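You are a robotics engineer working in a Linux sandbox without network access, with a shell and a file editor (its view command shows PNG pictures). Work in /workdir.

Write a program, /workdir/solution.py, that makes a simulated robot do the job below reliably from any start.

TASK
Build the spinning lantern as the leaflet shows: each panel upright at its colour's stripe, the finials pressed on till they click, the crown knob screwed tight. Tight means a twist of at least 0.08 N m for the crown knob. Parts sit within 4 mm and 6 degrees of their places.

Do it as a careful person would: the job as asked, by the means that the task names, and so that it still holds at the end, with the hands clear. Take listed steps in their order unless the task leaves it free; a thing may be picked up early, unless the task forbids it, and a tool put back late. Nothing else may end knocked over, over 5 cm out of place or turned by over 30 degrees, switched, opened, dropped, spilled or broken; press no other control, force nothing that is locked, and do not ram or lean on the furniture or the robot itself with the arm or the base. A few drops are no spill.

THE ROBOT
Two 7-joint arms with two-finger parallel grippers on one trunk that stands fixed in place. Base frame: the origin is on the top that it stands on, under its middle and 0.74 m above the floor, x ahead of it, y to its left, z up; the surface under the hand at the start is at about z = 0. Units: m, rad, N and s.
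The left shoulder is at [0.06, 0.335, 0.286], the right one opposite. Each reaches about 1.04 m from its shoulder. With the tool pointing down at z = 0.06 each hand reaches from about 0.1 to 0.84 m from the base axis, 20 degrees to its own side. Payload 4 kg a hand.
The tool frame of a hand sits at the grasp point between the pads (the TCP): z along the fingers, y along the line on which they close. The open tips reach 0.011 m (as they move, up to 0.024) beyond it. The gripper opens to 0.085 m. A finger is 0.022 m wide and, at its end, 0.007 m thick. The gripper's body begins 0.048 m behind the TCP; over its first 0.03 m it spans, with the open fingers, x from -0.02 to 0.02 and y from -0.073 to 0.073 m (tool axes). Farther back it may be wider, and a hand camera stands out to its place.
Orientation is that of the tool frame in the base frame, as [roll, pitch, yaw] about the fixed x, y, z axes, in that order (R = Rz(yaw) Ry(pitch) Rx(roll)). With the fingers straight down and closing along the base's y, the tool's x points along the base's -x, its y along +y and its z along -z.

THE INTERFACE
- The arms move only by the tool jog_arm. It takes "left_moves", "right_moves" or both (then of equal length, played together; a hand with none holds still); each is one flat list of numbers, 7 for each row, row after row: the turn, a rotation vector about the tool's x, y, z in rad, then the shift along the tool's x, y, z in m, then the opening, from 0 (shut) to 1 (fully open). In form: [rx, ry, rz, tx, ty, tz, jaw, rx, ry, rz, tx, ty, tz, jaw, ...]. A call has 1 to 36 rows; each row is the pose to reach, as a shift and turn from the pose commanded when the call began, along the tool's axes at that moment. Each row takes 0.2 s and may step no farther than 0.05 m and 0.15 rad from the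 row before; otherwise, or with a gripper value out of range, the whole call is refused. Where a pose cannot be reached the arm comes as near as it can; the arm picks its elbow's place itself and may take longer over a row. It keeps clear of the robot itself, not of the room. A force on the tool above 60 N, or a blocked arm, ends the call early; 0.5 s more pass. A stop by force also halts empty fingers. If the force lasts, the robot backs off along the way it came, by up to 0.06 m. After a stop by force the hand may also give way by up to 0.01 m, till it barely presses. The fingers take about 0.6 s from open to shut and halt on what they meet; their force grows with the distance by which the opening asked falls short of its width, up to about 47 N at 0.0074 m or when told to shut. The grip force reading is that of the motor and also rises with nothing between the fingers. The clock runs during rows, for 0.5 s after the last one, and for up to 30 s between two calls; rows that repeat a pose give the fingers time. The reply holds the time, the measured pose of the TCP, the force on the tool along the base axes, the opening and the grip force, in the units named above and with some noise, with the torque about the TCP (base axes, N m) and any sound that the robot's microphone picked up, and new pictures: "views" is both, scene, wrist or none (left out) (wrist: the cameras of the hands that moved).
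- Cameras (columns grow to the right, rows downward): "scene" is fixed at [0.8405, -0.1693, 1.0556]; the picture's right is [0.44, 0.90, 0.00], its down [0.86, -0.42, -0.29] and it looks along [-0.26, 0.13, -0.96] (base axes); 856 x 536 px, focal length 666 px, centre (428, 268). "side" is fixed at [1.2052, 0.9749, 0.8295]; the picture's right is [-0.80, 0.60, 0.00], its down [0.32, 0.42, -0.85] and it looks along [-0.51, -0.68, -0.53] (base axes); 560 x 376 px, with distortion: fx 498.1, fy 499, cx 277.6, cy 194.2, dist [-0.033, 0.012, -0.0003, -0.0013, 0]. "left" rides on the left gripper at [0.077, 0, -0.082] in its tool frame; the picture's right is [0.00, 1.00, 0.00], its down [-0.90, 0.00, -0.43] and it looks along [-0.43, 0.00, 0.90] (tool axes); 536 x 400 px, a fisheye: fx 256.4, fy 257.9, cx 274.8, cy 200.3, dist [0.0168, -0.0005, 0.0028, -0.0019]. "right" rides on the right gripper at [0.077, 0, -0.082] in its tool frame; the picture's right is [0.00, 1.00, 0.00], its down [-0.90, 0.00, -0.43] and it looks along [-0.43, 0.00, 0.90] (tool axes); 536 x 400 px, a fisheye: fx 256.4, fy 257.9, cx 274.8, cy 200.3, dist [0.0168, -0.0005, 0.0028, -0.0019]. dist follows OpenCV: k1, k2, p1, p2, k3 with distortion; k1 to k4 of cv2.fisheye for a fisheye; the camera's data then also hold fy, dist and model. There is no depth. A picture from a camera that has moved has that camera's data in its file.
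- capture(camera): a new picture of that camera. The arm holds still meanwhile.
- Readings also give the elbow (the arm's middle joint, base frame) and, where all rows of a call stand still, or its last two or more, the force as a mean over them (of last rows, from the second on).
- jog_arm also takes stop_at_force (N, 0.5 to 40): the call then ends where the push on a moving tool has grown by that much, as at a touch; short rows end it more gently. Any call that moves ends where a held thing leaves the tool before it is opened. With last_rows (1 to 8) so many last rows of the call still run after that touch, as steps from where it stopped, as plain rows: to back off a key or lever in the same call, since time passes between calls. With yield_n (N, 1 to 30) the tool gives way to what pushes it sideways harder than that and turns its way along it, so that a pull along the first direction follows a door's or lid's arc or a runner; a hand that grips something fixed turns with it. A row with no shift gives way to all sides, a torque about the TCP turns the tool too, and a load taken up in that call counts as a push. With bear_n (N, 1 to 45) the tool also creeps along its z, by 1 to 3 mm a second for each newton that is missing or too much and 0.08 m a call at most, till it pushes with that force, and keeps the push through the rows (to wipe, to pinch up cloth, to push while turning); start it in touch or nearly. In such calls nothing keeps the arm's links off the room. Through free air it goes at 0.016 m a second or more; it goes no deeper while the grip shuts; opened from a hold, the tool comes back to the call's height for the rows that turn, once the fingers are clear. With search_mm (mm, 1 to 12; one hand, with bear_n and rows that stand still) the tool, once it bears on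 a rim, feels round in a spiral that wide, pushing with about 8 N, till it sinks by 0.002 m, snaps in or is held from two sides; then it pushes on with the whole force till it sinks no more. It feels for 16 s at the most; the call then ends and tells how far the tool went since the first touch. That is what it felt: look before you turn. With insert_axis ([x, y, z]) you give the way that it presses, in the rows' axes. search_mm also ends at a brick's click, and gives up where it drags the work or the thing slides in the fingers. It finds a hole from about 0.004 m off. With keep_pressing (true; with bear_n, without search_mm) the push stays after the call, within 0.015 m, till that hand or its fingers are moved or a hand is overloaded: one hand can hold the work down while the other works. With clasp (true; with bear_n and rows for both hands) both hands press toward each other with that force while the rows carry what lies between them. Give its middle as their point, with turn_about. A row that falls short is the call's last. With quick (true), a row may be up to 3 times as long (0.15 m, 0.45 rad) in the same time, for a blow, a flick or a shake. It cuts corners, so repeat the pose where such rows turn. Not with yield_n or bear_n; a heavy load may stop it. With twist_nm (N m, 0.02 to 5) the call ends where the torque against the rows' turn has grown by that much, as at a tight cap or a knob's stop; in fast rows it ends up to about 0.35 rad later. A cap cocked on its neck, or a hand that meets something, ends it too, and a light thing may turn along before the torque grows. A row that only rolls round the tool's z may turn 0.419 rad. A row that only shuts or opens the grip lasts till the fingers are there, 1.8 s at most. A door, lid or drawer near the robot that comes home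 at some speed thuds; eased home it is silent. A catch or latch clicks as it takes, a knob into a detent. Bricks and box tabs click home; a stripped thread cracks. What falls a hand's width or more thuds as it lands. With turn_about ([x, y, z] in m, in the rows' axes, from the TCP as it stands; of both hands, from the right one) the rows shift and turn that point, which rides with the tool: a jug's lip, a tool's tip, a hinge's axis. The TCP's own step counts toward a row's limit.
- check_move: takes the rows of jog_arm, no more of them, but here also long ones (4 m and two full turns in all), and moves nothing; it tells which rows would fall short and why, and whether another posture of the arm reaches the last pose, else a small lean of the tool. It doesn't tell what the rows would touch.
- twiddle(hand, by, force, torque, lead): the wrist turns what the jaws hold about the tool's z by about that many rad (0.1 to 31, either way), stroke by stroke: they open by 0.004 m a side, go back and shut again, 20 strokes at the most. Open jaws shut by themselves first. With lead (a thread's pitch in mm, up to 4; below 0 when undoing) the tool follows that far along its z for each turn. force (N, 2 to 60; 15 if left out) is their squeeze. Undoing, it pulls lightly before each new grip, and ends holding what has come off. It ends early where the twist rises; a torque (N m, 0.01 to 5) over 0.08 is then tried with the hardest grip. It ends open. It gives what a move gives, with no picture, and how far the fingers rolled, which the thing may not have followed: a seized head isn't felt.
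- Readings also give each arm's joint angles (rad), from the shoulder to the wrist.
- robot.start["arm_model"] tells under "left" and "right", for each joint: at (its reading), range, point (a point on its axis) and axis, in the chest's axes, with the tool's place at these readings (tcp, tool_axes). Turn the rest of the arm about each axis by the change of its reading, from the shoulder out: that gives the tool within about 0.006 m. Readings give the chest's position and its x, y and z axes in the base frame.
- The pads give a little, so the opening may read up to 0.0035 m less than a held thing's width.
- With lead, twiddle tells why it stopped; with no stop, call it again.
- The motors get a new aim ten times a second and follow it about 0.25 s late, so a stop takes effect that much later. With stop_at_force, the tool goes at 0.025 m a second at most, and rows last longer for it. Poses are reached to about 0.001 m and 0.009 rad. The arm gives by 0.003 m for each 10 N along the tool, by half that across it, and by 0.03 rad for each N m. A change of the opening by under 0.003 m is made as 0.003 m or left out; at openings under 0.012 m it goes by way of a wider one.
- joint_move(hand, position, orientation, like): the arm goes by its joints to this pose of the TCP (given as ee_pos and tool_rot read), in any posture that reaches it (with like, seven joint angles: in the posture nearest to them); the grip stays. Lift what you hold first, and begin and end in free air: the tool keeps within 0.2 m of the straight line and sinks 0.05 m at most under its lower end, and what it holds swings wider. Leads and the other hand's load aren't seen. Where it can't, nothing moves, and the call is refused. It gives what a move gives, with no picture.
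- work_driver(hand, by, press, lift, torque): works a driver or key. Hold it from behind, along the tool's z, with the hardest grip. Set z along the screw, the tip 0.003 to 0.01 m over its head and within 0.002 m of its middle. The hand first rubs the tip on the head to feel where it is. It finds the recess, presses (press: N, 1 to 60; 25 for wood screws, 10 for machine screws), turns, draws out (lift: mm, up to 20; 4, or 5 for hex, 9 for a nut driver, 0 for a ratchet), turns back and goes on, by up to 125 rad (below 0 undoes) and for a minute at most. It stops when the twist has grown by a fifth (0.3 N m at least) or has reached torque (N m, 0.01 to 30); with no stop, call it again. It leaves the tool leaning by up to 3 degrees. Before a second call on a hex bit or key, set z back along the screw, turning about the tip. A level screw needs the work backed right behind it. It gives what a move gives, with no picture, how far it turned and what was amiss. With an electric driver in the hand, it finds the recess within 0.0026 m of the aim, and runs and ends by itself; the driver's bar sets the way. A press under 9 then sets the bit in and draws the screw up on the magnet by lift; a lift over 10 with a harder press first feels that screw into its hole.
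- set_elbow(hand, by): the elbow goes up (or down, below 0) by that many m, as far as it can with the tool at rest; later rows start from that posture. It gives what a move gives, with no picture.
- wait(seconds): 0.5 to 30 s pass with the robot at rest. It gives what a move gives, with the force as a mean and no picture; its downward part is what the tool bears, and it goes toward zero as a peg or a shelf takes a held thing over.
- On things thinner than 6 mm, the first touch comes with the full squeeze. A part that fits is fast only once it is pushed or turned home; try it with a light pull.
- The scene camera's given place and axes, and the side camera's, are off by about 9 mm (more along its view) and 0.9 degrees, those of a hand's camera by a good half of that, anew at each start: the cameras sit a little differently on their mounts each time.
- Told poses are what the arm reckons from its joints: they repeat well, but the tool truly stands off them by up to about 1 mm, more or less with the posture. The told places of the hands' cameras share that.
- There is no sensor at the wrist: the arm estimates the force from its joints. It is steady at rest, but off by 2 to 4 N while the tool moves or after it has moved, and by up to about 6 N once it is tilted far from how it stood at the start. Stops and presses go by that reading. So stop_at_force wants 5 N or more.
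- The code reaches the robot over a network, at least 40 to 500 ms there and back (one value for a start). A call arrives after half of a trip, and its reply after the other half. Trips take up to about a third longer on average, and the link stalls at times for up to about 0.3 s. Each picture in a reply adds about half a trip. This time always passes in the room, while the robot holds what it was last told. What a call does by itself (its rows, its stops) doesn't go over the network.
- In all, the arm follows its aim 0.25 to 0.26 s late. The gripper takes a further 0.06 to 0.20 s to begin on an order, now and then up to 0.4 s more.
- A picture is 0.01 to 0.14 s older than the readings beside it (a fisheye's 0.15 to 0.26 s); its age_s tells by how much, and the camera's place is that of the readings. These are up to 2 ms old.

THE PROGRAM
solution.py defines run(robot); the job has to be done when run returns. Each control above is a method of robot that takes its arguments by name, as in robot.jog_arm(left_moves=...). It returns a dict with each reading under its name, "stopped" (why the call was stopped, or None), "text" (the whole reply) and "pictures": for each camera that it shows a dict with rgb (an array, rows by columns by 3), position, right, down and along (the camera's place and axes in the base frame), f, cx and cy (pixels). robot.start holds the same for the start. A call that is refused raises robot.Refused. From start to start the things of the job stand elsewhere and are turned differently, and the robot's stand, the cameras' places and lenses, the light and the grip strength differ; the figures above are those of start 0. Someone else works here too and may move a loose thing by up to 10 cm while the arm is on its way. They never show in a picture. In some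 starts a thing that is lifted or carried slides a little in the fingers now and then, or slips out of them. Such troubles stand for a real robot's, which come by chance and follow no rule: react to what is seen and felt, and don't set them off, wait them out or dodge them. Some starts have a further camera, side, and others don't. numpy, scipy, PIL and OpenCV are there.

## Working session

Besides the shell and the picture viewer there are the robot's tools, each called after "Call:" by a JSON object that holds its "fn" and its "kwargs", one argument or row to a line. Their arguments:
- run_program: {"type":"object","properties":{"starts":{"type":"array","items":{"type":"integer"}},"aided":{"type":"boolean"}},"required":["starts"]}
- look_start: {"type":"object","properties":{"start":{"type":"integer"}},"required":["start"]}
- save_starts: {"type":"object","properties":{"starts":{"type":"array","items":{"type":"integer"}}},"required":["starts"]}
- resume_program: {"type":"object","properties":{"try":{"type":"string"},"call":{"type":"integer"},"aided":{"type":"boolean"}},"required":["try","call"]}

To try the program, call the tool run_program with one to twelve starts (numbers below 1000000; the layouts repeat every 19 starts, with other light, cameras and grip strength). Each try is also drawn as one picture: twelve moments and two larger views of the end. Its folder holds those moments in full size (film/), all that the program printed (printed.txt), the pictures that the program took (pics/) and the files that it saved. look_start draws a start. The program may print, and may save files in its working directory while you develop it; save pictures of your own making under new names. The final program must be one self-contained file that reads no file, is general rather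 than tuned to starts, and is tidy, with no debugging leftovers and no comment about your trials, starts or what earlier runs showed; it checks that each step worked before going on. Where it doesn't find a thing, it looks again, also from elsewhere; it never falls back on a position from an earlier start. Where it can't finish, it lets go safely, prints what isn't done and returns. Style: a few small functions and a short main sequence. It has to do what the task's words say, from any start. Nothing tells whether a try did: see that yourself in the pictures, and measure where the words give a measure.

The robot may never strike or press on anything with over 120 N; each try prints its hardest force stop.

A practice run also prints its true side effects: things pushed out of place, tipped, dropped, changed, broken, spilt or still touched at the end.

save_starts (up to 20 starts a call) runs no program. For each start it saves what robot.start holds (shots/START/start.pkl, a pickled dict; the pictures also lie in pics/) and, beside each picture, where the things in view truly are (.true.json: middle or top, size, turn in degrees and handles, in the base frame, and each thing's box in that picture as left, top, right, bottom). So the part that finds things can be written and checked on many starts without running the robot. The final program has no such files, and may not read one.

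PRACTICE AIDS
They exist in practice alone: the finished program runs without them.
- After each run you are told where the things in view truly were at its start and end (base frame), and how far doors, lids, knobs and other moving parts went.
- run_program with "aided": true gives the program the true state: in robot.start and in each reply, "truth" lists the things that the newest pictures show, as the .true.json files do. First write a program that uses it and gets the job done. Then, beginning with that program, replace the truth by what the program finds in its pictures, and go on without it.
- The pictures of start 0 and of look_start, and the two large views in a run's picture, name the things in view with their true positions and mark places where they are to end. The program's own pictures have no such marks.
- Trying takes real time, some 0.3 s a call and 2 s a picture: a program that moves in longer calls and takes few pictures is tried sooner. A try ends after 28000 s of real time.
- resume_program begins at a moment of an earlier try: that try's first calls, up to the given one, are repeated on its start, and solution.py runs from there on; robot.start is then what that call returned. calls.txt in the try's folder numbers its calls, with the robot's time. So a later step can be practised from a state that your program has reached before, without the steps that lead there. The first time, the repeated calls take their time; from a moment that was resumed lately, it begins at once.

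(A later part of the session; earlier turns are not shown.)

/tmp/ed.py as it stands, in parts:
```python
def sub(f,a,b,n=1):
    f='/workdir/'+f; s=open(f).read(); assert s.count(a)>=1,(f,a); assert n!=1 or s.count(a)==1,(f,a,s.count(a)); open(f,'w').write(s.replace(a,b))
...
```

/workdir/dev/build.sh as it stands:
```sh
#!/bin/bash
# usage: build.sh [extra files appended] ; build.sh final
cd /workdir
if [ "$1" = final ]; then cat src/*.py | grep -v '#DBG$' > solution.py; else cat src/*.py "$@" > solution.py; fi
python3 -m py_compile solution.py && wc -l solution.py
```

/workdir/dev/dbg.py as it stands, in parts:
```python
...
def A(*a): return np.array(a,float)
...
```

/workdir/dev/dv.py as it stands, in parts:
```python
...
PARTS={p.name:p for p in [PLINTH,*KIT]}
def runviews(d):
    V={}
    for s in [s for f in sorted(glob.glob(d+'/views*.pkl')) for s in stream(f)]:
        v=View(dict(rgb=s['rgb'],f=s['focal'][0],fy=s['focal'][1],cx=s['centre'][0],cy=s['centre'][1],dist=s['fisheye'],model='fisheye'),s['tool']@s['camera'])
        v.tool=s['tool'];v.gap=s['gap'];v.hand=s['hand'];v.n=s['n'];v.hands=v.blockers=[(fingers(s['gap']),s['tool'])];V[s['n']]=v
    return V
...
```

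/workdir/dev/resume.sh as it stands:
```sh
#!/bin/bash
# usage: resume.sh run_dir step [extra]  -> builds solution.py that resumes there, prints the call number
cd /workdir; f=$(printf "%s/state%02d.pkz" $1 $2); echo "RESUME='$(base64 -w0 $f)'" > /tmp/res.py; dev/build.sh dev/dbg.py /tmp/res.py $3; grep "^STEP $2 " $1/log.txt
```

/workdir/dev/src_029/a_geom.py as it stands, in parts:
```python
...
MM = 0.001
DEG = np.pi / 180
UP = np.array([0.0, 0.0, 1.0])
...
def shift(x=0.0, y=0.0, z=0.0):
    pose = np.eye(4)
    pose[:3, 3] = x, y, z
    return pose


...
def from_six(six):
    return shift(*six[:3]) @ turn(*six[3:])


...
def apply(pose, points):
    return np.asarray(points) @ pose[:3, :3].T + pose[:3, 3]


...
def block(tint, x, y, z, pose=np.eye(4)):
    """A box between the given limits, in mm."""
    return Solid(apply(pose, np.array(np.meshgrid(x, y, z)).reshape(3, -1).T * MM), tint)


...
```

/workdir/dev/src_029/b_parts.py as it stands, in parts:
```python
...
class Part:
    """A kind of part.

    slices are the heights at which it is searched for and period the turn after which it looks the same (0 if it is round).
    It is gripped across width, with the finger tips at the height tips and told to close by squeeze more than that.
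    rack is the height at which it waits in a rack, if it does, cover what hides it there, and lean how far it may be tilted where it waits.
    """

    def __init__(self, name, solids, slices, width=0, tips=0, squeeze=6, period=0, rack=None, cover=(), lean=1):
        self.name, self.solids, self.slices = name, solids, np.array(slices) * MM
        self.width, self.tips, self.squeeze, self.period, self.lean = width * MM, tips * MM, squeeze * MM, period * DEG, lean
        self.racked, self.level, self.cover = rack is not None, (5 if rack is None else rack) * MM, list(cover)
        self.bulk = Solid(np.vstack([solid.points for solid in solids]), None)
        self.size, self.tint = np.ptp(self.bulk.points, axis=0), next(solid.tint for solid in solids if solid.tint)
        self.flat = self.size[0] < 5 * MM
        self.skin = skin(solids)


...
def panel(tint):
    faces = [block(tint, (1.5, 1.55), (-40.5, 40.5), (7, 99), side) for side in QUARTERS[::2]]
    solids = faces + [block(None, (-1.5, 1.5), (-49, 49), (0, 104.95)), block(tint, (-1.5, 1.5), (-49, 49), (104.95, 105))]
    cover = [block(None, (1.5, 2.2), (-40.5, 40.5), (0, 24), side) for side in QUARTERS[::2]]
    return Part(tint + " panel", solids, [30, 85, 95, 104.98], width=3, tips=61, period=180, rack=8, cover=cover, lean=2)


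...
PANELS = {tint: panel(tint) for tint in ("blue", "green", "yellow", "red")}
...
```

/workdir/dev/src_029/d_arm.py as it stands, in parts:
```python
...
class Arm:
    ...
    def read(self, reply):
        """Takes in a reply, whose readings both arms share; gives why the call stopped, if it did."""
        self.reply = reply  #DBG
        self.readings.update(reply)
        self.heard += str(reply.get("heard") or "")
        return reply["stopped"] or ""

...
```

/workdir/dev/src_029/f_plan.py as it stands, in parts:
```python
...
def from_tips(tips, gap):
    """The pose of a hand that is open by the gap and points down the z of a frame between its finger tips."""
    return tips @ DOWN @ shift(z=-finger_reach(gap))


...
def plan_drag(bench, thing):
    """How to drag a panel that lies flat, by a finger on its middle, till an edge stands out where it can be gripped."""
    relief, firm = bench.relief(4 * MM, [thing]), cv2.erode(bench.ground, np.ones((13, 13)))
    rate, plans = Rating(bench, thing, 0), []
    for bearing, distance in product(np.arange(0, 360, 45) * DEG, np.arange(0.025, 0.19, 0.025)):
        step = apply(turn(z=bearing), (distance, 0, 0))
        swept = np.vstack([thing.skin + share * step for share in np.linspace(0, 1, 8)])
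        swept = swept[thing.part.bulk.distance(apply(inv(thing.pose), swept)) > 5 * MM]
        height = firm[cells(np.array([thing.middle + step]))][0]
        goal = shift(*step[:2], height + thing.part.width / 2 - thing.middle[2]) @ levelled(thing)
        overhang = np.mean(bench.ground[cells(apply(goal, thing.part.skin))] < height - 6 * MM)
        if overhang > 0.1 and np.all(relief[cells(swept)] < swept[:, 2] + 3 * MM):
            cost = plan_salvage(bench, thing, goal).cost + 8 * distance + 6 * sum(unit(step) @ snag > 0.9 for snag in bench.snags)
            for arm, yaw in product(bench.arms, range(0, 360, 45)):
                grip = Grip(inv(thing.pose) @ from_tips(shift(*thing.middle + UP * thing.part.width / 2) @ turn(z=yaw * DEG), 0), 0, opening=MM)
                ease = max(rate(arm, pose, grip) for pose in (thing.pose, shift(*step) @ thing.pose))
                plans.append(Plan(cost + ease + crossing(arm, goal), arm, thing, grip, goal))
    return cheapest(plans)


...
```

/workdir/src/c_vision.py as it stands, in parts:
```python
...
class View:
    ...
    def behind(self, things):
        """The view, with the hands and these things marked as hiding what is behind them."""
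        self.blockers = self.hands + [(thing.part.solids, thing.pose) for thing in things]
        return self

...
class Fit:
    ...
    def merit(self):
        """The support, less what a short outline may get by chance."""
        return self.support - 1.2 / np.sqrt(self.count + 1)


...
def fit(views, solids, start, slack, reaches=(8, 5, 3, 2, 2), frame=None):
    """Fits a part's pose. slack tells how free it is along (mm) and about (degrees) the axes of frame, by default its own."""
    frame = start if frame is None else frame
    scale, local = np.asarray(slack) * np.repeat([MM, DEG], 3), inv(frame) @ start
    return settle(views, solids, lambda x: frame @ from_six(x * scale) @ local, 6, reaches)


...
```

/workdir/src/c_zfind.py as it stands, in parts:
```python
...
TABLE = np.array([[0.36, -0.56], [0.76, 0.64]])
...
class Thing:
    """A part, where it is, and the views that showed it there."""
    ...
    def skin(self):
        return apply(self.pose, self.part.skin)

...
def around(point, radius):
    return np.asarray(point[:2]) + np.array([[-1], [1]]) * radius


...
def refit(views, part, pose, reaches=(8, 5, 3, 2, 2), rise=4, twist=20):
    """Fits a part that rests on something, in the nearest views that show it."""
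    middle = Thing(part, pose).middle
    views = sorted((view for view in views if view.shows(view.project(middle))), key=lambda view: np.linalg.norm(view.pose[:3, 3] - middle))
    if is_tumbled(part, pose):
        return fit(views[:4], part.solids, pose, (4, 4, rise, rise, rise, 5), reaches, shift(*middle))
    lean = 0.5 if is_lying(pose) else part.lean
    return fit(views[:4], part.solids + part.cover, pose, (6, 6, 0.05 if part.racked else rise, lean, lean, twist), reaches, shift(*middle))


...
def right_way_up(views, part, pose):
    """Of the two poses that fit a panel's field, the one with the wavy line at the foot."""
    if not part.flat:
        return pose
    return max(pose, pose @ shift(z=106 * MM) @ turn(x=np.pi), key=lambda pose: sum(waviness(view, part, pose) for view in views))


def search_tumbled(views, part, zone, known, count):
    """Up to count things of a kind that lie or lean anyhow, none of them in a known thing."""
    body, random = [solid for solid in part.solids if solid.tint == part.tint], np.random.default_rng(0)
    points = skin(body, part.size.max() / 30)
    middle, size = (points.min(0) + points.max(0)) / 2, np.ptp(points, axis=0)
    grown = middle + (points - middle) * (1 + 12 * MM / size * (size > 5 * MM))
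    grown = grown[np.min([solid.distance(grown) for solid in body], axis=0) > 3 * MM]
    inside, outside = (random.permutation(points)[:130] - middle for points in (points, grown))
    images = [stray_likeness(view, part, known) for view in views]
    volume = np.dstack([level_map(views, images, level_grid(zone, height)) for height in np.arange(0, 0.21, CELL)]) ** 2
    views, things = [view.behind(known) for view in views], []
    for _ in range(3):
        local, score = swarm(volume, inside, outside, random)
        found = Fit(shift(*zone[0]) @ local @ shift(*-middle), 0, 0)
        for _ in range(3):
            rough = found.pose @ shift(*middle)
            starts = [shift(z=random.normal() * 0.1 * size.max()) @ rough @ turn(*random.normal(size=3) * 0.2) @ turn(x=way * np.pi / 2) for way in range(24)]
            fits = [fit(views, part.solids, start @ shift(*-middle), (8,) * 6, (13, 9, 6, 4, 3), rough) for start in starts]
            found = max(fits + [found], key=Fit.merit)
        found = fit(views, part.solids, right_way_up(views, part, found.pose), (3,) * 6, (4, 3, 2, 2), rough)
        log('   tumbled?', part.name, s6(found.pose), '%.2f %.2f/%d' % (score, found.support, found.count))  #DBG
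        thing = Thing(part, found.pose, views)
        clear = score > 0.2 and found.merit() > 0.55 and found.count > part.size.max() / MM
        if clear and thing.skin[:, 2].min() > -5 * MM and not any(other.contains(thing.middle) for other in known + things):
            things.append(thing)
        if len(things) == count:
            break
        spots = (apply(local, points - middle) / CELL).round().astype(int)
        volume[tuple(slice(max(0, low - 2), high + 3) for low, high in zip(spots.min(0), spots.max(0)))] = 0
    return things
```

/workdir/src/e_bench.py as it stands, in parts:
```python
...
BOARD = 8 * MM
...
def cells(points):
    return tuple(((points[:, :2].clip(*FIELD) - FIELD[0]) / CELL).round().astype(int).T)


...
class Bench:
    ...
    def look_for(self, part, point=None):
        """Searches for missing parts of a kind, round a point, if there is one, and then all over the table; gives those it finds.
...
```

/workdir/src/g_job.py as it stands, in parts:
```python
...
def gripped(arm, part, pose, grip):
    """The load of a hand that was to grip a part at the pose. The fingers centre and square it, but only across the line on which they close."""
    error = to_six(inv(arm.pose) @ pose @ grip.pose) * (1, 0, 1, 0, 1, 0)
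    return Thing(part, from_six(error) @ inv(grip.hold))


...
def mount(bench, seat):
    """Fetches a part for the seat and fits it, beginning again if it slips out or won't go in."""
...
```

```bash
cd /workdir && cat dev/ld.py | head -70; cat dev/show.py; sed -n 84,112p runs/031_start83/log.txt | cut -c1-200
```

```text
import os,glob as _g
for f in sorted(_g.glob('/workdir/src/*.py'))+['/workdir/dev/dv.py']:
    exec(compile(open(f).read(),f,'exec'))
# usage: show.py size cols run:start:view[:label] ...   (label 'raw' = whole picture)
exec(open('/workdir/dev/ld.py').read())
size,cols=int(sys.argv[1]),int(sys.argv[2]); ims=[]; C={}
for a in sys.argv[3:]:
    r,k,n,*lab=a.split(':'); d=rundir(r+':'+k)
    if d not in C: C[d]=runviews(d),(stream(d+'/fits.pkl') if os.path.exists(d+'/fits.pkl') else [])
    V,F=C[d]; v=V[int(n)]
    if lab==['raw']:
        im=cv2.resize(v.rgb.astype(np.uint8)[:,:,::-1],(size,size*400//536),interpolation=cv2.INTER_AREA); cv2.putText(im,a,(3,14),0,.45,(255,0,255),1); ims.append(im); continue
    for f in F:
        if f['n']==int(n) and (not lab or f['label']==lab[0]):
            v.blockers=blk(f); ims.append(overlay(v,[(PARTS[f['part']].solids,f['pose'])],size=size,pad=25,label=f"{k}:{n} {f['label']} {f['part']} {f['support']:.2f}"))
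grid(ims,cols)
PICK yellow panel left cost 4.44 grip [13.8 41.9 52.5 | 25.9 -87.3 25.9] open 37 own 2.3 hold [-0.0 59.4 52.5 | 69.3 -69.3 69.3] at [596.9 -5.5 21.8 | 104.3 -25.8 105.7] goal False
    r #307 play11  t 731.4 p [ 0.3394 -0.3596  0.3606] err [-0.6 -0.4 -0.6 | -0.0 0.1 -0.1] gap 0.015 0.1 F [ 0.5 -0.2  1.6] q6 1.5 q7 0.1 ey -0.34 sw -0.04 tw 0.1  
    l #308 play19  t 736.2 p [ 0.617  -0.0677  0.0877] err [0.1 0.1 0.1 | 0.1 -0.0 -0.1] gap 0.0364 0.2 F [ 0.1  1.7 -0.3] q6 1.3 q7 -0.2 ey 0.03 sw -0.26 tw 0.3  
  view 88 left
  fit sight yellow panel v88 sup 0.04/242 d [0.2 -0.6 -2.7 | -2.2 -0.3 -0.1] at [595.1 -3.4 21.8 | 103.1 -27.7 104.2]
  ! not sighted or grabbed
    l #310 play23  t 742.4 p [0.3404 0.3607 0.3595] err [0.4 -0.7 0.5 | 0.2 0.1 0.1] gap 0.0364 0.0 F [0.5 0.  0.5] q6 1.5 q7 0.1 ey 0.35 sw 0.05 tw -0.1  
    r #311 play14  t 745.9 p [ 0.5764 -0.0822  0.2093] err [0.5 0.1 0.7 | -0.0 0.0 -0.1] gap 0.015 0.1 F [0.3 1.2 2.3] q6 1.3 q7 -0.4 ey -0.20 sw 0.08 tw -0.5  
  view 89 right
    r #313 play6  t 748.5 p [0.5759 0.0176 0.2093] err [-0.0 0.3 0.7 | -0.1 0.0 -0.1] gap 0.015 0.1 F [0.4 0.1 1.9] q6 1.4 q7 -0.5 ey -0.15 sw 0.08 tw -0.6  
  view 90 right
    r #315 play6  t 751.0 p [ 0.6561 -0.033   0.2094] err [0.2 0.9 0.6 | -0.0 -0.1 -0.0] gap 0.015 0.0 F [-0.9  1.7  0.2] q6 1.6 q7 -0.4 ey -0.17 sw 0.08 tw -0.5  
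  view 91 right
   review roof frame 0.89/537 [-0.8435 -0.817  -1.0925]
   tumbled? yellow panel [592.3 -28.0 6.4 | 105.1 -27.9 106.7] 0.81 0.80/492
found yellow panel [592.3 -28.0 6.4 | 105.1 -27.9 106.7] 0
PICK yellow panel right cost 22.12 grip [7.0 39.8 52.5 | 39.0 -83.7 39.0] open 33 own 1.5 hold [-0.0 48.4 52.5 | 69.3 -69.3 69.3] at [592.3 -28.0 5.4 | 105.1 -27.9 106.7] goal False
DRAG right cost 12.02 [  0. -50.   0.]
    r #317 play7  t 773.8 p [ 0.6316 -0.0542  0.0743] err [0.3 -0.3 -0.2 | -0.0 0.0 -0.1] gap 0.0 28.0 F [-1.   0.9  1.1] q6 1.1 q7 -0.4 ey -0.17 sw 0.08 tw -0.5  
    r #318 play18 {'stop_at_force': 6} t 777.9 p [ 0.6313 -0.0545  0.0322] err [0.0 -0.0 0.1 | -0.0 0.0 -0.1] gap 0.0 28.2 F [-0.1 -0.2  2.7] q6 1.0 q7 -0.4 ey -0.16 sw 0.07 tw -0.5 TOUCH row 17 {'sto
    r #319 play10 {'bear_n': 6} t 780.7 p [ 0.6329 -0.1078  0.0328] err [1.6 -2.7 -0.5 | 0.3 0.2 -0.1] gap 0.0 29.0 F [0.  6.2 6.1] q6 1.0 q7 -0.3 ey -0.19 sw 0.07 tw -0.4  
    r #320 play2  t 781.9 p [ 0.6312 -0.1106  0.0699] err [-0.1 0.1 2.4 | 0.0 0.1 -0.1] gap 0.0 28.4 F [0.  1.1 1.9] q6 1.1 q7 -0.3 ey -0.20 sw 0.07 tw -0.4  
    r #321 play7  t 784.1 p [ 0.5713 -0.1544  0.2093] err [0.0 -0.1 0.7 | 0.1 -0.1 0.4] gap 0.0 28.0 F [-1.5 -0.5  0.3] q6 1.2 q7 -0.3 ey -0.24 sw 0.06 tw -0.3  
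  view 92 right
    r #323 play6  t 786.5 p [ 0.5719 -0.0541  0.2092] err [0.6 -0.4 0.8 | -0.1 -0.2 0.4] gap 0.0 27.7 F [0.1 1.  1.8] q6 1.3 q7 -0.5 ey -0.19 sw 0.05 tw -0.5  
  view 93 right
    r #325 play6  t 789.1 p [ 0.6514 -0.1044  0.2093] err [0.1 -0.1 0.7 | -0.1 0.0 -0.0] gap 0.0 27.9 F [-0.5  0.8  1.6] q6 1.4 q7 -0.3 ey -0.21 sw 0.06 tw -0.4  
  view 94 right
   review roof frame 0.84/317 [ 2.7377 -4.1628  0.2168]
```

```bash
cd /workdir && python3 dev/show.py 536 2 031:83:89:raw 031:83:91:raw 031:83:92:raw 031:83:94:raw
```

```text
(no output)
```

View /tmp/a.png

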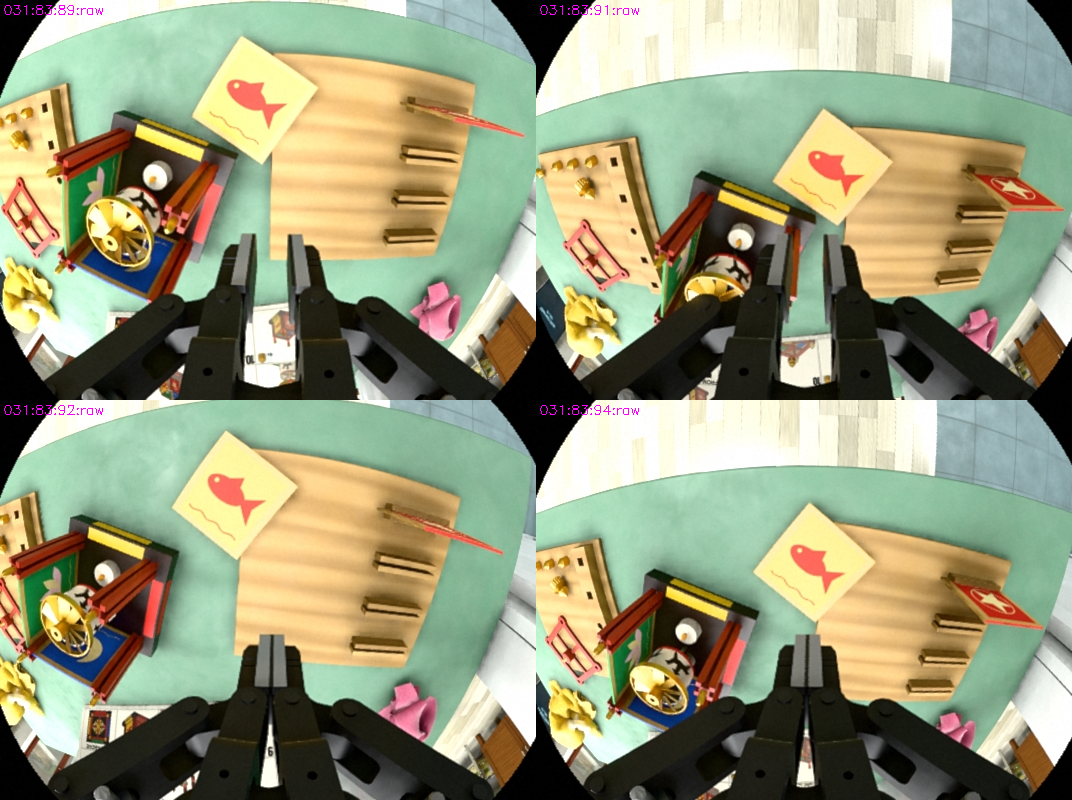

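```bash
cd /workdir && cat > /tmp/e1.py <<'EOF'
exec(open('/tmp/ed.py').read())
sub('src/b_parts.py','''    rack is the height at which it waits in a rack, if it does, cover what hides it there, and lean how far it may be tilted where it waits.
''','''    rack is the height at which it waits in a rack, if it does, cover what hides it there, and lean how far it may be tilted where it waits.
    fallen are the solids to look for once it has tumbled.
''')
sub('src/b_parts.py','rack=None, cover=(), lean=1):','rack=None, cover=(), lean=1, fallen=None):')
sub('src/b_parts.py','''        self.flat = self.size[0] < 5 * MM
        self.skin = skin(solids)
''','''        self.flat, self.fallen, self.skin = self.size[0] < 5 * MM, fallen or solids, skin(solids)
''')
sub('src/b_parts.py','''    return Part(tint + " panel", solids, [30, 85, 95, 104.98], width=3, tips=61, period=180, rack=8, cover=cover, lean=2)
''','''    fallen = faces + [block("steel", (-1.5, 1.5), (-49, 49), (0, 105))]
    return Part(tint + " panel", solids, [30, 85, 95, 104.98], width=3, tips=61, period=180, rack=8, cover=cover, lean=2, fallen=fallen)
''')
sub('src/c_zfind.py','return fit(views[:4], part.solids, pose, (4, 4, rise','return fit(views[:4], part.fallen, pose, (4, 4, rise')
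sub('src/c_zfind.py','fits = [fit(views, part.solids, start @ shift(*-middle)','fits = [fit(views, part.fallen, start @ shift(*-middle)')
sub('src/c_zfind.py','found = fit(views, part.solids, right_way_up(views, part, found.pose)','found = fit(views, part.fallen, right_way_up(views, part, found.pose)')
sub('src/c_zfind.py','''    views, things = [view.behind(known) for view in views], []
''','''    views, things = [view.behind(known) for view in views], []
    least_merit, least_count = (0.5, 170) if part.flat else (0.55, part.size.max() / MM)
''')
sub('src/c_zfind.py','found.merit() > 0.55 and found.count > part.size.max() / MM','found.merit() > least_merit and found.count > least_count')
sub('src/f_plan.py','''    """How to drag a panel that lies flat, by a finger on its middle, till an edge stands out where it can be gripped."""
    relief, firm = bench.relief(4 * MM, [thing]), cv2.erode(bench.ground, np.ones((13, 13)))
''','''    """How to drag a panel that lies flat till an edge stands out where it can be gripped; the finger presses where a board bears it."""
    relief, firm = bench.relief(4 * MM, [thing]), cv2.erode(bench.ground, np.ones((13, 13)))
    spots = apply(thing.pose, [(0, y * MM, z * MM) for y in range(-36, 37, 6) for z in range(16, 90, 6)])
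    spot = spots[np.argmin(np.linalg.norm(spots - thing.middle, axis=1) + (firm[cells(spots)] < BOARD - MM))]
''')
sub('src/f_plan.py','from_tips(shift(*thing.middle + UP * thing.part.width / 2)','from_tips(shift(*spot + UP * thing.part.width / 2)')
EOF
python3 /tmp/e1.py && cat dev/dv.py | head -60; ls /tmp/*.py
```

```text
# offline helpers; exec'd after the src parts
import json,glob,pickle,sys
def load(f):
    d=json.load(open(f[:-4]+'.json')); d={k:(np.array(v) if isinstance(v,list) else v) for k,v in d.items()}
    d['rgb']=cv2.imread(f)[:,:,::-1].copy(); return d
def overlay(view,items,size=420,pad=12,label='',box=None,edges=False):
    outs=[outline(view,s,p) for s,p in items]
    allp=np.vstack([o[2] for o in outs]+([view.project(p[:3,3])[None] for s,p in items] if not sum(len(o[2]) for o in outs) else []))
    lo,hi=(allp.min(0)-pad,allp.max(0)+pad) if box is None else (np.array(box[:2]),np.array(box[2:]))
    c=(lo+hi)/2; sc=size/max(hi-lo)
    M=np.array([[sc,0,size/2-sc*c[0]],[0,sc,size/2-sc*c[1]]])
    im=cv2.warpAffine(view.rgb.astype(np.uint8)[:,:,::-1],M,(size,size),flags=cv2.INTER_CUBIC)
    for o in outs:
        if not len(o[2]): continue
        off,w=find_edges(view,o[1],o[2],o[3],2)
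        for p,e,ww in zip(o[2],off,w):
            q=(p*sc+M[:,2]); cv2.circle(im,(int(q[0]*16),int(q[1]*16)),16,(255,255,0) if ww>.4 and abs(e)<1 else (255,0,255),-1,cv2.LINE_AA,4)
    cv2.putText(im,label,(3,14),0,0.45,(0,0,0),3);cv2.putText(im,label,(3,14),0,0.45,(255,255,255),1)
    return im
def grid(ims,cols,f='/tmp/a.png'):
    h=max(i.shape[0] for i in ims);w=max(i.shape[1] for i in ims);rows=(len(ims)+cols-1)//cols
    G=np.zeros((rows*h,cols*w,3),np.uint8)
    for k,i in enumerate(ims): G[k//cols*h:k//cols*h+i.shape[0],k%cols*w:k%cols*w+i.shape[1]]=i
    cv2.imwrite(f,G)
def plane(view,o,ex,ey,w,h,res,g=0.005):
    u=np.arange(-w,w,res); v=np.arange(h,-h,-res)
    P=o+u[None,:,None]*ex+v[:,None,None]*ey
    im=view.colours(view.project(P)).astype(np.uint8)[:,:,::-1].copy()
    for k in range(-int(w/g),int(w/g)+1):
        for j in range(-int(h/g),int(h/g)+1):
            x,y=int(round((k*g+w)/res)),int(round((h-j*g)/res))
            cv2.circle(im,(x,y),1 if (k%2 or j%2) else 2,(255,255,0) if k and j else (255,0,255),-1)
    return im
def s6(p): 
    s=to_six(p); return '[%.1f %.1f %.1f | %.2f %.2f %.2f]'%(*(s[:3]*1e3),*(s[3:]/DEG))
def A(*a): return np.array(a,float)
np.set_printoptions(precision=3,suppress=True,linewidth=200)
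def told(p):
    return shift(*p['position'])@turn(*Rotation.from_matrix(np.array([p['right'],p['down'],p['along']]).T).as_rotvec())
CORR0={'left':from_six(np.r_[A(.243,-.7,1.26)*1e-3,A(.397,.127,.043)*DEG]),'right':from_six(np.r_[A(-1.543,5.927,11.44)*1e-3,A(-.36,-.318,.443)*DEG])}
def V0(f):
    p=load('/workdir/runs/'+f+'.png'); return View(p,told(p)@CORR0[f.split('_')[-1]])
def VS(s): return View(s['pic'],s['pose']@MOUNT@CORR0[s['hand']])
def tune(fn,par,groups,free=None,its=(4,3,2,2),prior=1.5):
    """groups: [views,pose,slack]"""
    from scipy.spatial import cKDTree
    names=free or list(par); p0=np.array([par[k] for k in names],float); p=p0.copy()
    mk=lambda p: fn(**{**par,**dict(zip(names,p))})
    xs=[np.zeros(6) for g in groups]
    for g in groups:
        g[0]=[v for v in g[0] if len(outline(v,mk(p),g[1])[0])>30]
        g.append(fit(g[0],mk(p),g[1],g[2]).pose); g[2]=np.asarray(g[2])*np.repeat([MM,DEG],3)
    for g,x in zip(groups,xs): x[:]=to_six(inv(g[1])@g[3])/g[2]
    for reach in its:
        M=mk(p);E=[]
        for gi,g in enumerate(groups):
            for v in g[0]:
                pts,ti,px,n=outline(v,M,g[1]@from_six(xs[gi]*g[2])); off,w=find_edges(v,ti,px,n,reach); E.append((gi,v,px+off[:,None]*n,w,px,n))
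        def res(z):
            M=mk(z[:len(p)]);o=[]
/tmp/b1.py
/tmp/crop.py
/tmp/e.py
/tmp/e1.py
/tmp/e2.py
/tmp/e3.py
/tmp/e4.py
/tmp/e5.py
/tmp/e6.py
/tmp/e7.py
/tmp/e8.py
/tmp/ed.py
/tmp/f1.py
/tmp/falls.py
/tmp/g1.py
/tmp/g2.py
/tmp/g3.py
/tmp/g4.py
/tmp/g5.py
/tmp/g6.py
/tmp/g7.py
/tmp/g8.py
/tmp/g9.py
/tmp/h1.py
/tmp/k1.py
/tmp/k2.py
/tmp/k3.py
/tmp/m2.py
/tmp/p1.py
/tmp/p2.py
/tmp/p3.py
/tmp/p4.py
/tmp/p5.py
/tmp/p6.py
/tmp/q.py
/tmp/res.py
/tmp/s1.py
/tmp/s2.py
/tmp/short.py
/tmp/t1.py
/tmp/t10.py
/tmp/t11.py
/tmp/t12.py
/tmp/t2.py
/tmp/t3.py
/tmp/t4.py
/tmp/t5.py
/tmp/t6.py
/tmp/t7.py
/tmp/t8.py
/tmp/t9.py
/tmp/tr.py
/tmp/v1.py
/tmp/v2.py
/tmp/w1.py
/tmp/w2.py
/tmp/w3.py
/tmp/w4.py
/tmp/w5.py
/tmp/x1.py
```

```bash
cd /workdir && cat > /tmp/h2.py <<'EOF'
exec(open('/workdir/dev/ld.py').read())
import re,zlib,time
def p6(a): return from_six(np.r_[np.array(a[:3])*MM,np.array(a[3:])*DEG])
num=lambda s:[float(x) for x in re.findall(r'-?\d+\.\d+',s)]
LOG=[]
def log(*a): LOG.append(' '.join(map(str,a)))
groups={}
for d in sorted(glob.glob('runs/01[789]_*')+glob.glob('runs/02[0-9]_*')+glob.glob('runs/03[01]_*')):
    L=open(d+'/log.txt').read().split('\n'); ns=[]; fresh=True
    for i,l in enumerate(L):
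        if l.startswith('  view'):
            if fresh: ns=[]; fresh=False
            ns.append((int(l.split()[1]),l.split()[2]))
        elif 'tumbled?' in l and 'panel' in l:
            fresh=True; a=num(l); vs=tuple(n for n,h in ns[-4:] if h==ns[-1][1]); P=PANELS[l.split()[1]]
            groups.setdefault((d,vs,P),[]).append((Thing(P,p6(a[:6])).middle,a[7],L[i+1].startswith('found')))
last=None
for k,((d,vs,P),old) in enumerate(groups.items()):
    if k%2!=int(sys.argv[1]): continue
    if d!=last:
        V=runviews(d); last=d; sf=sorted(glob.glob(d+'/state*.pkz'))
        D=pickle.loads(zlib.decompress(open(sf[-1] if 'start90' not in d and 'start83' not in d else d+'/state11.pkz','rb').read())) if sf else dict(things=[])
    known=[Thing(PARTS[n],p) for n,p in D['things'] if n!=P.name and (n=='plinth' or n=='post')]
    views=[V[n] for n in vs]; c=np.mean([v.tool[:2,3] for v in views],0)
    t=time.time(); LOG.clear()
    T=search_tumbled(views,P,around(c,.2).clip(*TABLE),known,1)
    print(d[5:],vs,P.name[0],'old',[(m*1e3).round().astype(int).tolist() for m,s,f in old if f],'new',[(x.middle*1e3).round().astype(int).tolist() for x in T],[l.split()[-1] for l in LOG],'%.0fs'%(time.time()-t),flush=True)
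EOF
export OMP_NUM_THREADS=1 OPENBLAS_NUM_THREADS=1; (python3 /tmp/h2.py 0 > /tmp/h2_0.txt 2>&1 &) ; (python3 /tmp/h2.py 1 > /tmp/h2_1.txt 2>&1 &); sleep 420; cat /tmp/h2_?.txt | sort | cut -c1-170
```

```text
017_start0 (19, 20, 21, 22) b old [] new [[590, -148, 48]] ['0.92/888'] 7s
017_start0 (23, 24, 25, 26) b old [] new [[590, -148, 49]] ['0.92/990'] 8s
017_start0 (27, 28, 29, 30) b old [] new [] ['0.45/222', '0.37/505', '0.37/409'] 17s
017_start0 (31, 32, 33, 34) b old [] new [[590, -149, 49]] ['0.91/989'] 8s
017_start0 (35, 36, 37, 38) b old [] new [] ['0.26/557', '0.33/502', '0.41/117'] 16s
017_start0 (73, 74, 75, 76) g old [[594, -232, 28]] new [[594, -232, 27]] ['0.76/936'] 8s
017_start3 (19, 20, 21, 22) b old [] new [] ['0.35/554', '0.43/466', '0.35/435'] 17s
017_start3 (23, 24, 25, 26) b old [] new [[361, -313, 16]] ['0.89/471'] 6s
017_start3 (27, 28, 29, 30) b old [] new [] ['0.33/379', '0.32/419', '0.20/820'] 18s
017_start3 (31, 32, 33, 34) b old [] new [[361, -313, 17]] ['0.91/474'] 6s
017_start3 (35, 36, 37, 38) b old [] new [] ['0.29/398', '0.30/458', '0.23/651'] 19s
017_start3 (54, 55, 56, 57) g old [] new [[451, -52, 17]] ['0.78/549'] 6s
017_start3 (58, 59, 60, 61) g old [[451, -53, 15]] new [[450, -52, 16]] ['0.83/526'] 6s
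017_start3 (66, 67, 68) g old [[444, -36, 16]] new [[443, -35, 15]] ['0.93/687'] 6s
017_start3 (73, 74, 75) g old [[428, -5, 17]] new [[427, -5, 16]] ['0.89/664'] 5s
017_start7 (19, 20, 21, 22) b old [] new [] ['0.30/705', '0.40/603', '0.33/265'] 19s
017_start7 (23, 24, 25, 26) b old [] new [] ['0.32/280', '0.30/143', '0.28/496'] 14s
017_start7 (27, 28, 29, 30) b old [] new [] ['0.27/661', '0.25/464', '0.35/510'] 17s
017_start7 (31, 32, 33, 34) b old [] new [] ['0.30/426', '0.25/263', '0.35/293'] 14s
017_start7 (35, 36, 37, 38) b old [] new [] ['0.23/491', '0.27/449', '0.35/473'] 17s
017_start7 (56, 57, 58, 59) g old [[438, -235, 22]] new [[435, -236, 21]] ['0.59/789'] 8s
017_start7 (63, 64, 65, 66) g old [[423, -244, 19]] new [[420, -245, 18]] ['0.84/903'] 7s
018_start44 (67, 68, 69) g old [[510, -39, 19]] new [[510, -39, 19]] ['0.94/753'] 10s
018_start44 (70, 71, 72) g old [[514, -44, 18]] new [[514, -43, 18]] ['0.96/729'] 8s
018_start44 (73, 74, 75, 76) g old [[513, -44, 18]] new [[513, -44, 18]] ['0.90/1069'] 13s
018_start44 (77, 78, 79) g old [[512, -46, 16]] new [[511, -46, 19]] ['0.94/821'] 9s
018_start44 (81, 82, 83) g old [[511, -47, 19]] new [[511, -46, 18]] ['0.95/794'] 10s
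018_start44 (84, 85, 86) g old [[510, -48, 17]] new [[510, -48, 17]] ['0.96/816'] 9s
018_start44 (87, 88, 89) g old [[508, -52, 17]] new [[508, -51, 17]] ['0.96/806'] 10s
018_start44 (90, 91, 92) g old [[507, -54, 17]] new [[507, -54, 17]] ['0.96/816'] 11s
019_start46 (101, 102, 103, 104) r old [] new [] ['0.34/715', '0.34/591', '0.33/693'] 28s
019_start46 (75, 76, 77) r old [] new [[499, -11, 18]] ['0.96/692'] 9s
019_start46 (78, 79, 80, 81) r old [] new [] ['0.42/572', '0.44/563', '0.26/470'] 32s
019_start46 (82, 83, 84, 85) r old [] new [] ['0.33/718', '0.33/717', '0.31/515'] 30s
019_start46 (86, 87, 88) r old [] new [] ['0.35/437', '0.58/104', '0.45/140'] 22s
019_start46 (89, 90, 91, 92) r old [] new [] ['0.46/556', '0.47/562', '0.20/465'] 28s
019_start46 (93, 94, 95, 96) r old [] new [] ['0.31/641', '0.33/718', '0.33/733'] 31s
019_start46 (97, 98, 99, 100) r old [] new [] ['0.46/559', '0.47/559', '0.25/433'] 28s
020_start46 (75, 76, 77) r old [[545, -37, 9]] new [[545, -37, 8]] ['0.95/748'] 5s
020_start46 (78, 79, 80) r old [[525, -37, 9]] new [[525, -37, 9]] ['0.95/717'] 5s
020_start46 (81, 82, 83) r old [[538, -36, 9]] new [[538, -36, 9]] ['0.96/749'] 5s
020_start46 (84, 85, 86) r old [[520, -35, 9]] new [[520, -35, 9]] ['0.97/714'] 5s
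020_start46 (87, 88, 89) r old [[538, -34, 9]] new [[538, -34, 9]] ['0.95/750'] 6s
020_start46 (90, 91, 92) r old [[538, -46, 9]] new [[538, -46, 9]] ['0.96/744'] 5s
020_start46 (93, 94, 95) r old [[521, -132, 9]] new [[521, -132, 9]] ['0.93/700'] 6s
021_start46 (75, 76, 77) r old [[587, 11, 28]] new [[587, 12, 28]] ['0.90/651'] 9s
022_start36 (61, 62, 63) b old [[471, -323, 30]] new [[471, -323, 30]] ['0.97/798'] 10s
023_start23 (77, 78, 79) g old [[480, -87, 38]] new [[479, -87, 38]] ['0.79/676'] 8s
024_start22 (127, 128, 129, 130) b old [[525, -184, 10]] new [[525, -184, 10]] ['0.95/965'] 11s
024_start22 (131, 132, 133) b old [[647, -184, 9]] new [[647, -184, 9]] ['0.93/751'] 10s
024_start22 (134, 135, 136) b old [[667, -164, 9]] new [[668, -164, 9]] ['0.95/758'] 9s
024_start22 (137, 138, 139) b old [[650, -145, 10]] new [[651, -145, 11]] ['0.95/757'] 11s
024_start22 (140, 141, 142) b old [[670, -164, 9]] new [[670, -164, 9]] ['0.97/757'] 9s
024_start22 (143, 144, 145) b old [[652, -144, 10]] new [[652, -144, 10]] ['0.95/756'] 11s
024_start22 (146, 147, 148) b old [[653, -172, 10]] new [[653, -172, 10]] ['0.92/754'] 10s
024_start22 (149, 150, 151) b old [[653, -144, 10]] new [[653, -144, 10]] ['0.95/755'] 10s
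024_start22 (152, 153, 154) b old [[654, -170, 10]] new [[655, -170, 10]] ['0.94/755'] 11s
024_start22 (155, 156, 157) b old [[656, -142, 9]] new [[656, -142, 9]] ['0.97/753'] 10s
024_start22 (158, 159, 160) b old [[657, -169, 10]] new [[657, -169, 10]] ['0.93/759'] 10s
024_start22 (161, 162, 163) b old [[658, -142, 9]] new [[658, -142, 8]] ['0.97/751'] 10s
024_start22 (164, 165, 166) b old [[659, -170, 9]] new [[659, -170, 9]] ['0.95/757'] 10s
024_start22 (167, 168, 169) b old [[660, -142, 9]] new [[660, -142, 9]] ['0.97/755'] 10s
024_start22 (61, 62, 63) b old [[480, -88, 51]] new [[478, -93, 41]] ['0.71/582'] 9s
026_start72 (147, 148, 149, 150) y old [] new [[503, -168, 10]] ['0.71/647'] 12s
026_start72 (151, 152, 153, 154) y old [] new [[503, -168, 10]] ['0.78/756'] 13s
026_start72 (155, 156, 157, 158) y old [] new [] ['0.22/628', '0.30/594', '0.32/311'] 35s
```

```bash
cd /workdir && sleep 120; cat /tmp/h2_?.txt | sort | cut -c1-170 | grep "^02[6-9]\|^03"; cat dev/x_r.py; ls runs/031_start83; sed -n 1,3p runs/031_start83/calls.txt | cut -c1-200; grep -n "^31[2-7]\b" runs/031_start83/calls.txt | cut -c1-120
```

```text
026_start72 (147, 148, 149, 150) y old [] new [[503, -168, 10]] ['0.71/647'] 12s
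026_start72 (151, 152, 153, 154) y old [] new [[503, -168, 10]] ['0.78/756'] 13s
026_start72 (155, 156, 157, 158) y old [] new [] ['0.22/628', '0.30/594', '0.32/311'] 35s
026_start72 (159, 160, 161, 162) y old [] new [[503, -168, 11]] ['0.76/747'] 13s
026_start72 (163, 164, 165, 166) y old [[615, -22, 175]] new [] ['0.25/530', '0.34/592', '0.33/245'] 36s
026_start72 (167, 168, 169, 170) y old [[504, -168, 10]] new [[502, -168, 9]] ['0.87/559'] 12s
026_start72 (171, 172, 173) y old [] new [[668, -168, 10]] ['0.80/786'] 11s
026_start72 (174, 175, 176, 177) y old [] new [[669, -168, 10]] ['0.75/722'] 13s
026_start72 (178, 179, 180, 181) y old [] new [] ['0.31/308', '0.27/627', '0.26/655'] 31s
026_start72 (182, 183, 184, 185) y old [] new [[668, -168, 10]] ['0.77/721'] 13s
026_start72 (186, 187, 188, 189) y old [] new [] ['0.23/696', '0.24/470', '0.31/305'] 35s
026_start96 (75, 76, 77, 78) r old [[589, -156, 22]] new [[589, -156, 23]] ['0.75/983'] 15s
026_start96 (80, 81, 82, 83) r old [[601, -152, 22]] new [[601, -152, 22]] ['0.90/1143'] 16s
029_start90 (70, 71, 72, 73) y old [] new [] ['0.38/568', '0.28/601', '0.28/551'] 38s
029_start90 (74, 75, 76, 77) y old [] new [[673, -207, 9]] ['0.67/725'] 13s
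029_start90 (78, 79, 80, 81) y old [[532, 0, 68]] new [] ['0.30/534', '0.25/596', '0.37/364'] 36s
029_start90 (82, 83, 84, 85) y old [] new [[674, -208, 12]] ['0.69/316'] 12s
029_start90 (86, 87, 88, 89) y old [] new [[673, -207, 9]] ['0.72/730'] 13s
029_start90 (94, 95, 96, 97) y old [] new [[673, -207, 9]] ['0.71/726'] 13s
# harness: resumes 026:69 after the slip of a finial, 026:72 with a swung panel in the hand
def build(bench):
    global pick
    for a in bench.arms: a.aim=a.pose; a.opening=a.gap
    seat=next(s for s in bench.seats if s.thing is None)
    if seat.part is FINIAL:
        arm=bench.arms[1]
        bench.loose.remove(min((t for t in bench.loose if t.part is FINIAL),key=lambda t:np.linalg.norm(t.middle-A(.651,.411,.016))))
        is_in_place(bench,arm,Thing(seat.part,bench.plinth.pose@seat.pose),False)
        for seat in bench.seats:
            if seat.thing is None: mount(bench,seat)
    else:
        arm=bench.arms[0]; thing=next(t for t in bench.loose if t.part is seat.part)
        plan=plan_carry(bench,thing,bench.plinth.pose@seat.pose); log('GRIP',s6(plan.grip.pose))
        bench.loose.remove(thing); arm.load,arm.source,arm.span,arm.opening=Thing(seat.part,inv(plan.grip.hold)),thing.pose,seat.part.width,0
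        real=pick
        def once(*a):
            global pick
            pick=real; return plan
        pick=once
        mount(bench,seat); print('mounted')
calls.txt
film
film.png
fits.pkl
log.txt
pics
printed.txt
solution.py
state11.pkz
views1.pkl
views2.pkl
1 2.6 s jog_arm
2 5.0 s jog_arm
3 7.3 s jog_arm
312:312 746.3 s capture
313:313 748.5 s jog_arm
314:314 748.9 s capture
315:315 751.0 s jog_arm
316:316 751.4 s capture
317:317 773.8 s jog_arm
```

```bash
cd /workdir && cat > dev/x_s.py <<'EOF'
# harness: the step's part has fallen near SPOT; mounts just that one
SPOT=A(.63,-.054,.01)
def build(bench):
    for a in bench.arms: a.aim=a.pose; a.opening=a.gap
    seat=next(s for s in bench.seats if s.thing is None)
    bench.loose=[t for t in bench.loose if t.part is not seat.part]
    bench.look_for(seat.part,SPOT)
    mount(bench,seat); print('mounted')
EOF
timeout 500 python3 dev/mock.py 16:50 9 20 2>&1 | tail -8 | cut -c1-200; dev/resume.sh runs/031_start83 11 dev/x_s.py
```

```text
red panel cpu 8.2 sim 44
   cpu 0.36   watch right [470. -99. 246.] strain 0.00 room 75 along 0.98 wrist y -0.27
roof frame cpu 4.9 sim 35
finial cpu 4.7 sim 36
finial cpu 5.0 sim 35
finial cpu 6.6 sim 60
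finial cpu 6.8 sim 78
crown knob cpu 4.8 sim 72
1879 solution.py
STEP 11 yellow panel call 259 cpu 1 wall 855
```

Call:
{"fn": "resume_program", "kwargs": {
  "try": "031_start83",
  "call": 315
}}

```text
start 83: the program ran to its end; ended at 893 s after 42 calls; force stops 0; side effects: none; picture: runs/032_start83/film.png
truly, at the start (base frame, m): lantern plinth middle [0.534, 0.061, 0.013], turned -23.0 degrees; battery tea light middle [0.697, -0.208, 0.016], turned -35.0 degrees; battery tea light middle [0.683, -0.116, 0.019], turned 99.0 degrees; lantern spindle middle [0.555, 0.222, 0.068], turned 91.0 degrees; picture drum middle [0.581, -0.139, 0.028], turned 90.0 degrees; vane wheel middle [0.46, -0.111, 0.018], turned 47.0 degrees; grooved post middle [0.659, 0.223, 0.082], turned 91.0 degrees; grooved post middle [0.607, 0.223, 0.082], turned 91.0 degrees; grooved post middle [0.503, 0.221, 0.082], turned 91.0 degrees; grooved post middle [0.451, 0.221, 0.082], turned 91.0 degrees; red lantern panel middle [0.644, -0.274, 0.061], turned 90.0 degrees; yellow lantern panel middle [0.586, -0.274, 0.061], turned 90.0 degrees; green lantern panel middle [0.528, -0.273, 0.061], turned 90.0 degrees; blue lantern panel middle [0.47, -0.273, 0.061], turned 90.0 degrees; roof frame middle [0.472, 0.377, 0.023], turned -151.0 degrees; corner finial middle [0.66, 0.283, 0.019], turned 91.0 degrees
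truly, at the end (base frame, m): lantern plinth middle [0.534, 0.061, 0.013], turned -23.0 degrees; battery tea light middle [0.509, 0.072, 0.029], turned -19.0 degrees; battery tea light middle [0.56, 0.05, 0.029], turned 114.0 degrees; lantern spindle middle [0.534, 0.064, 0.068], turned 42.0 degrees; picture drum middle [0.534, 0.066, 0.091], turned 87.0 degrees; vane wheel middle [0.533, 0.067, 0.121], turned 95.0 degrees; grooved post middle [0.504, 0.133, 0.081], turned 67.0 degrees; grooved post middle [0.563, -0.011, 0.081], turned 67.0 degrees; grooved post middle [0.606, 0.09, 0.081], turned 69.0 degrees; grooved post middle [0.462, 0.032, 0.081], turned 67.0 degrees; red lantern panel middle [0.642, -0.274, 0.061], turned 89.0 degrees; yellow lantern panel middle [0.585, 0.039, 0.079], turned -113.0 degrees; green lantern panel middle [0.555, 0.112, 0.079], turned 157.0 degrees; blue lantern panel middle [0.483, 0.084, 0.079], turned -113.0 degrees; roof frame middle [0.472, 0.377, 0.023], turned -151.0 degrees; corner finial middle [0.66, 0.283, 0.019], turned 91.0 degrees
mounted
```

```bash
cd /workdir; grep -n "DRAG\|tumbled?\|found yellow\|SLIP\|PICK\|HANDOVER\|!\|height\|fitting" runs/032_start83/log.txt | cut -c1-220 | head -40
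```

```text
8:   tumbled? yellow panel [484.2 138.7 38.7 | 19.9 25.2 -58.6] 0.66 0.59/111
9:   tumbled? yellow panel [581.3 12.7 141.0 | -47.7 -87.3 -47.1] 0.55 0.59/632
10:found yellow panel [581.3 12.7 141.0 | -47.7 -87.3 -47.1] 0
12:PICK yellow panel left cost 4.50 grip [6.9 27.3 22.5 | 108.5 32.2 -108.5] open 54 own 2.4 hold [0.0 48.4 22.5 | 69.3 69.3 -69.3] at [581.3 12.7 141.0 | -47.7 -87.3 -47.1] goal False
34:HANDOVER to right cost 1.31 grip [0.0 18.1 94.0 | -122.0 -122.0 -10.7] hand [519.8 33.1 314.6 | 10.6 11.4 -90.0]
41:   fitting cost 0.28
60:   height -0.1 lateral [0.2718 0.6184]
```

```bash
cd /workdir && dev/build.sh final && python3 -m pyflakes solution.py 2>&1 | head; grep -n "log(\|st(\|keep(\|note_fit\|save_state\|s6(" solution.py | grep -v "list(\|cheapest(\|dist(\|rest(\|test(\|least(\|last(" | head; awk 'length>160' solution.py | wc -l; rm -rf dev/src_033; cp -r src dev/src_033; dev/build.sh dev/dbg.py
```

```text
1763 solution.py
python3.13: No module named pyflakes
227:        return 0.6 * least / np.maximum(np.maximum(r, g), b) + 0.3 * np.log(least / 255)
230:    return np.log((r + g + b) / 765) / (2 if tint == "bright" else -2)
4
1870 solution.py
```

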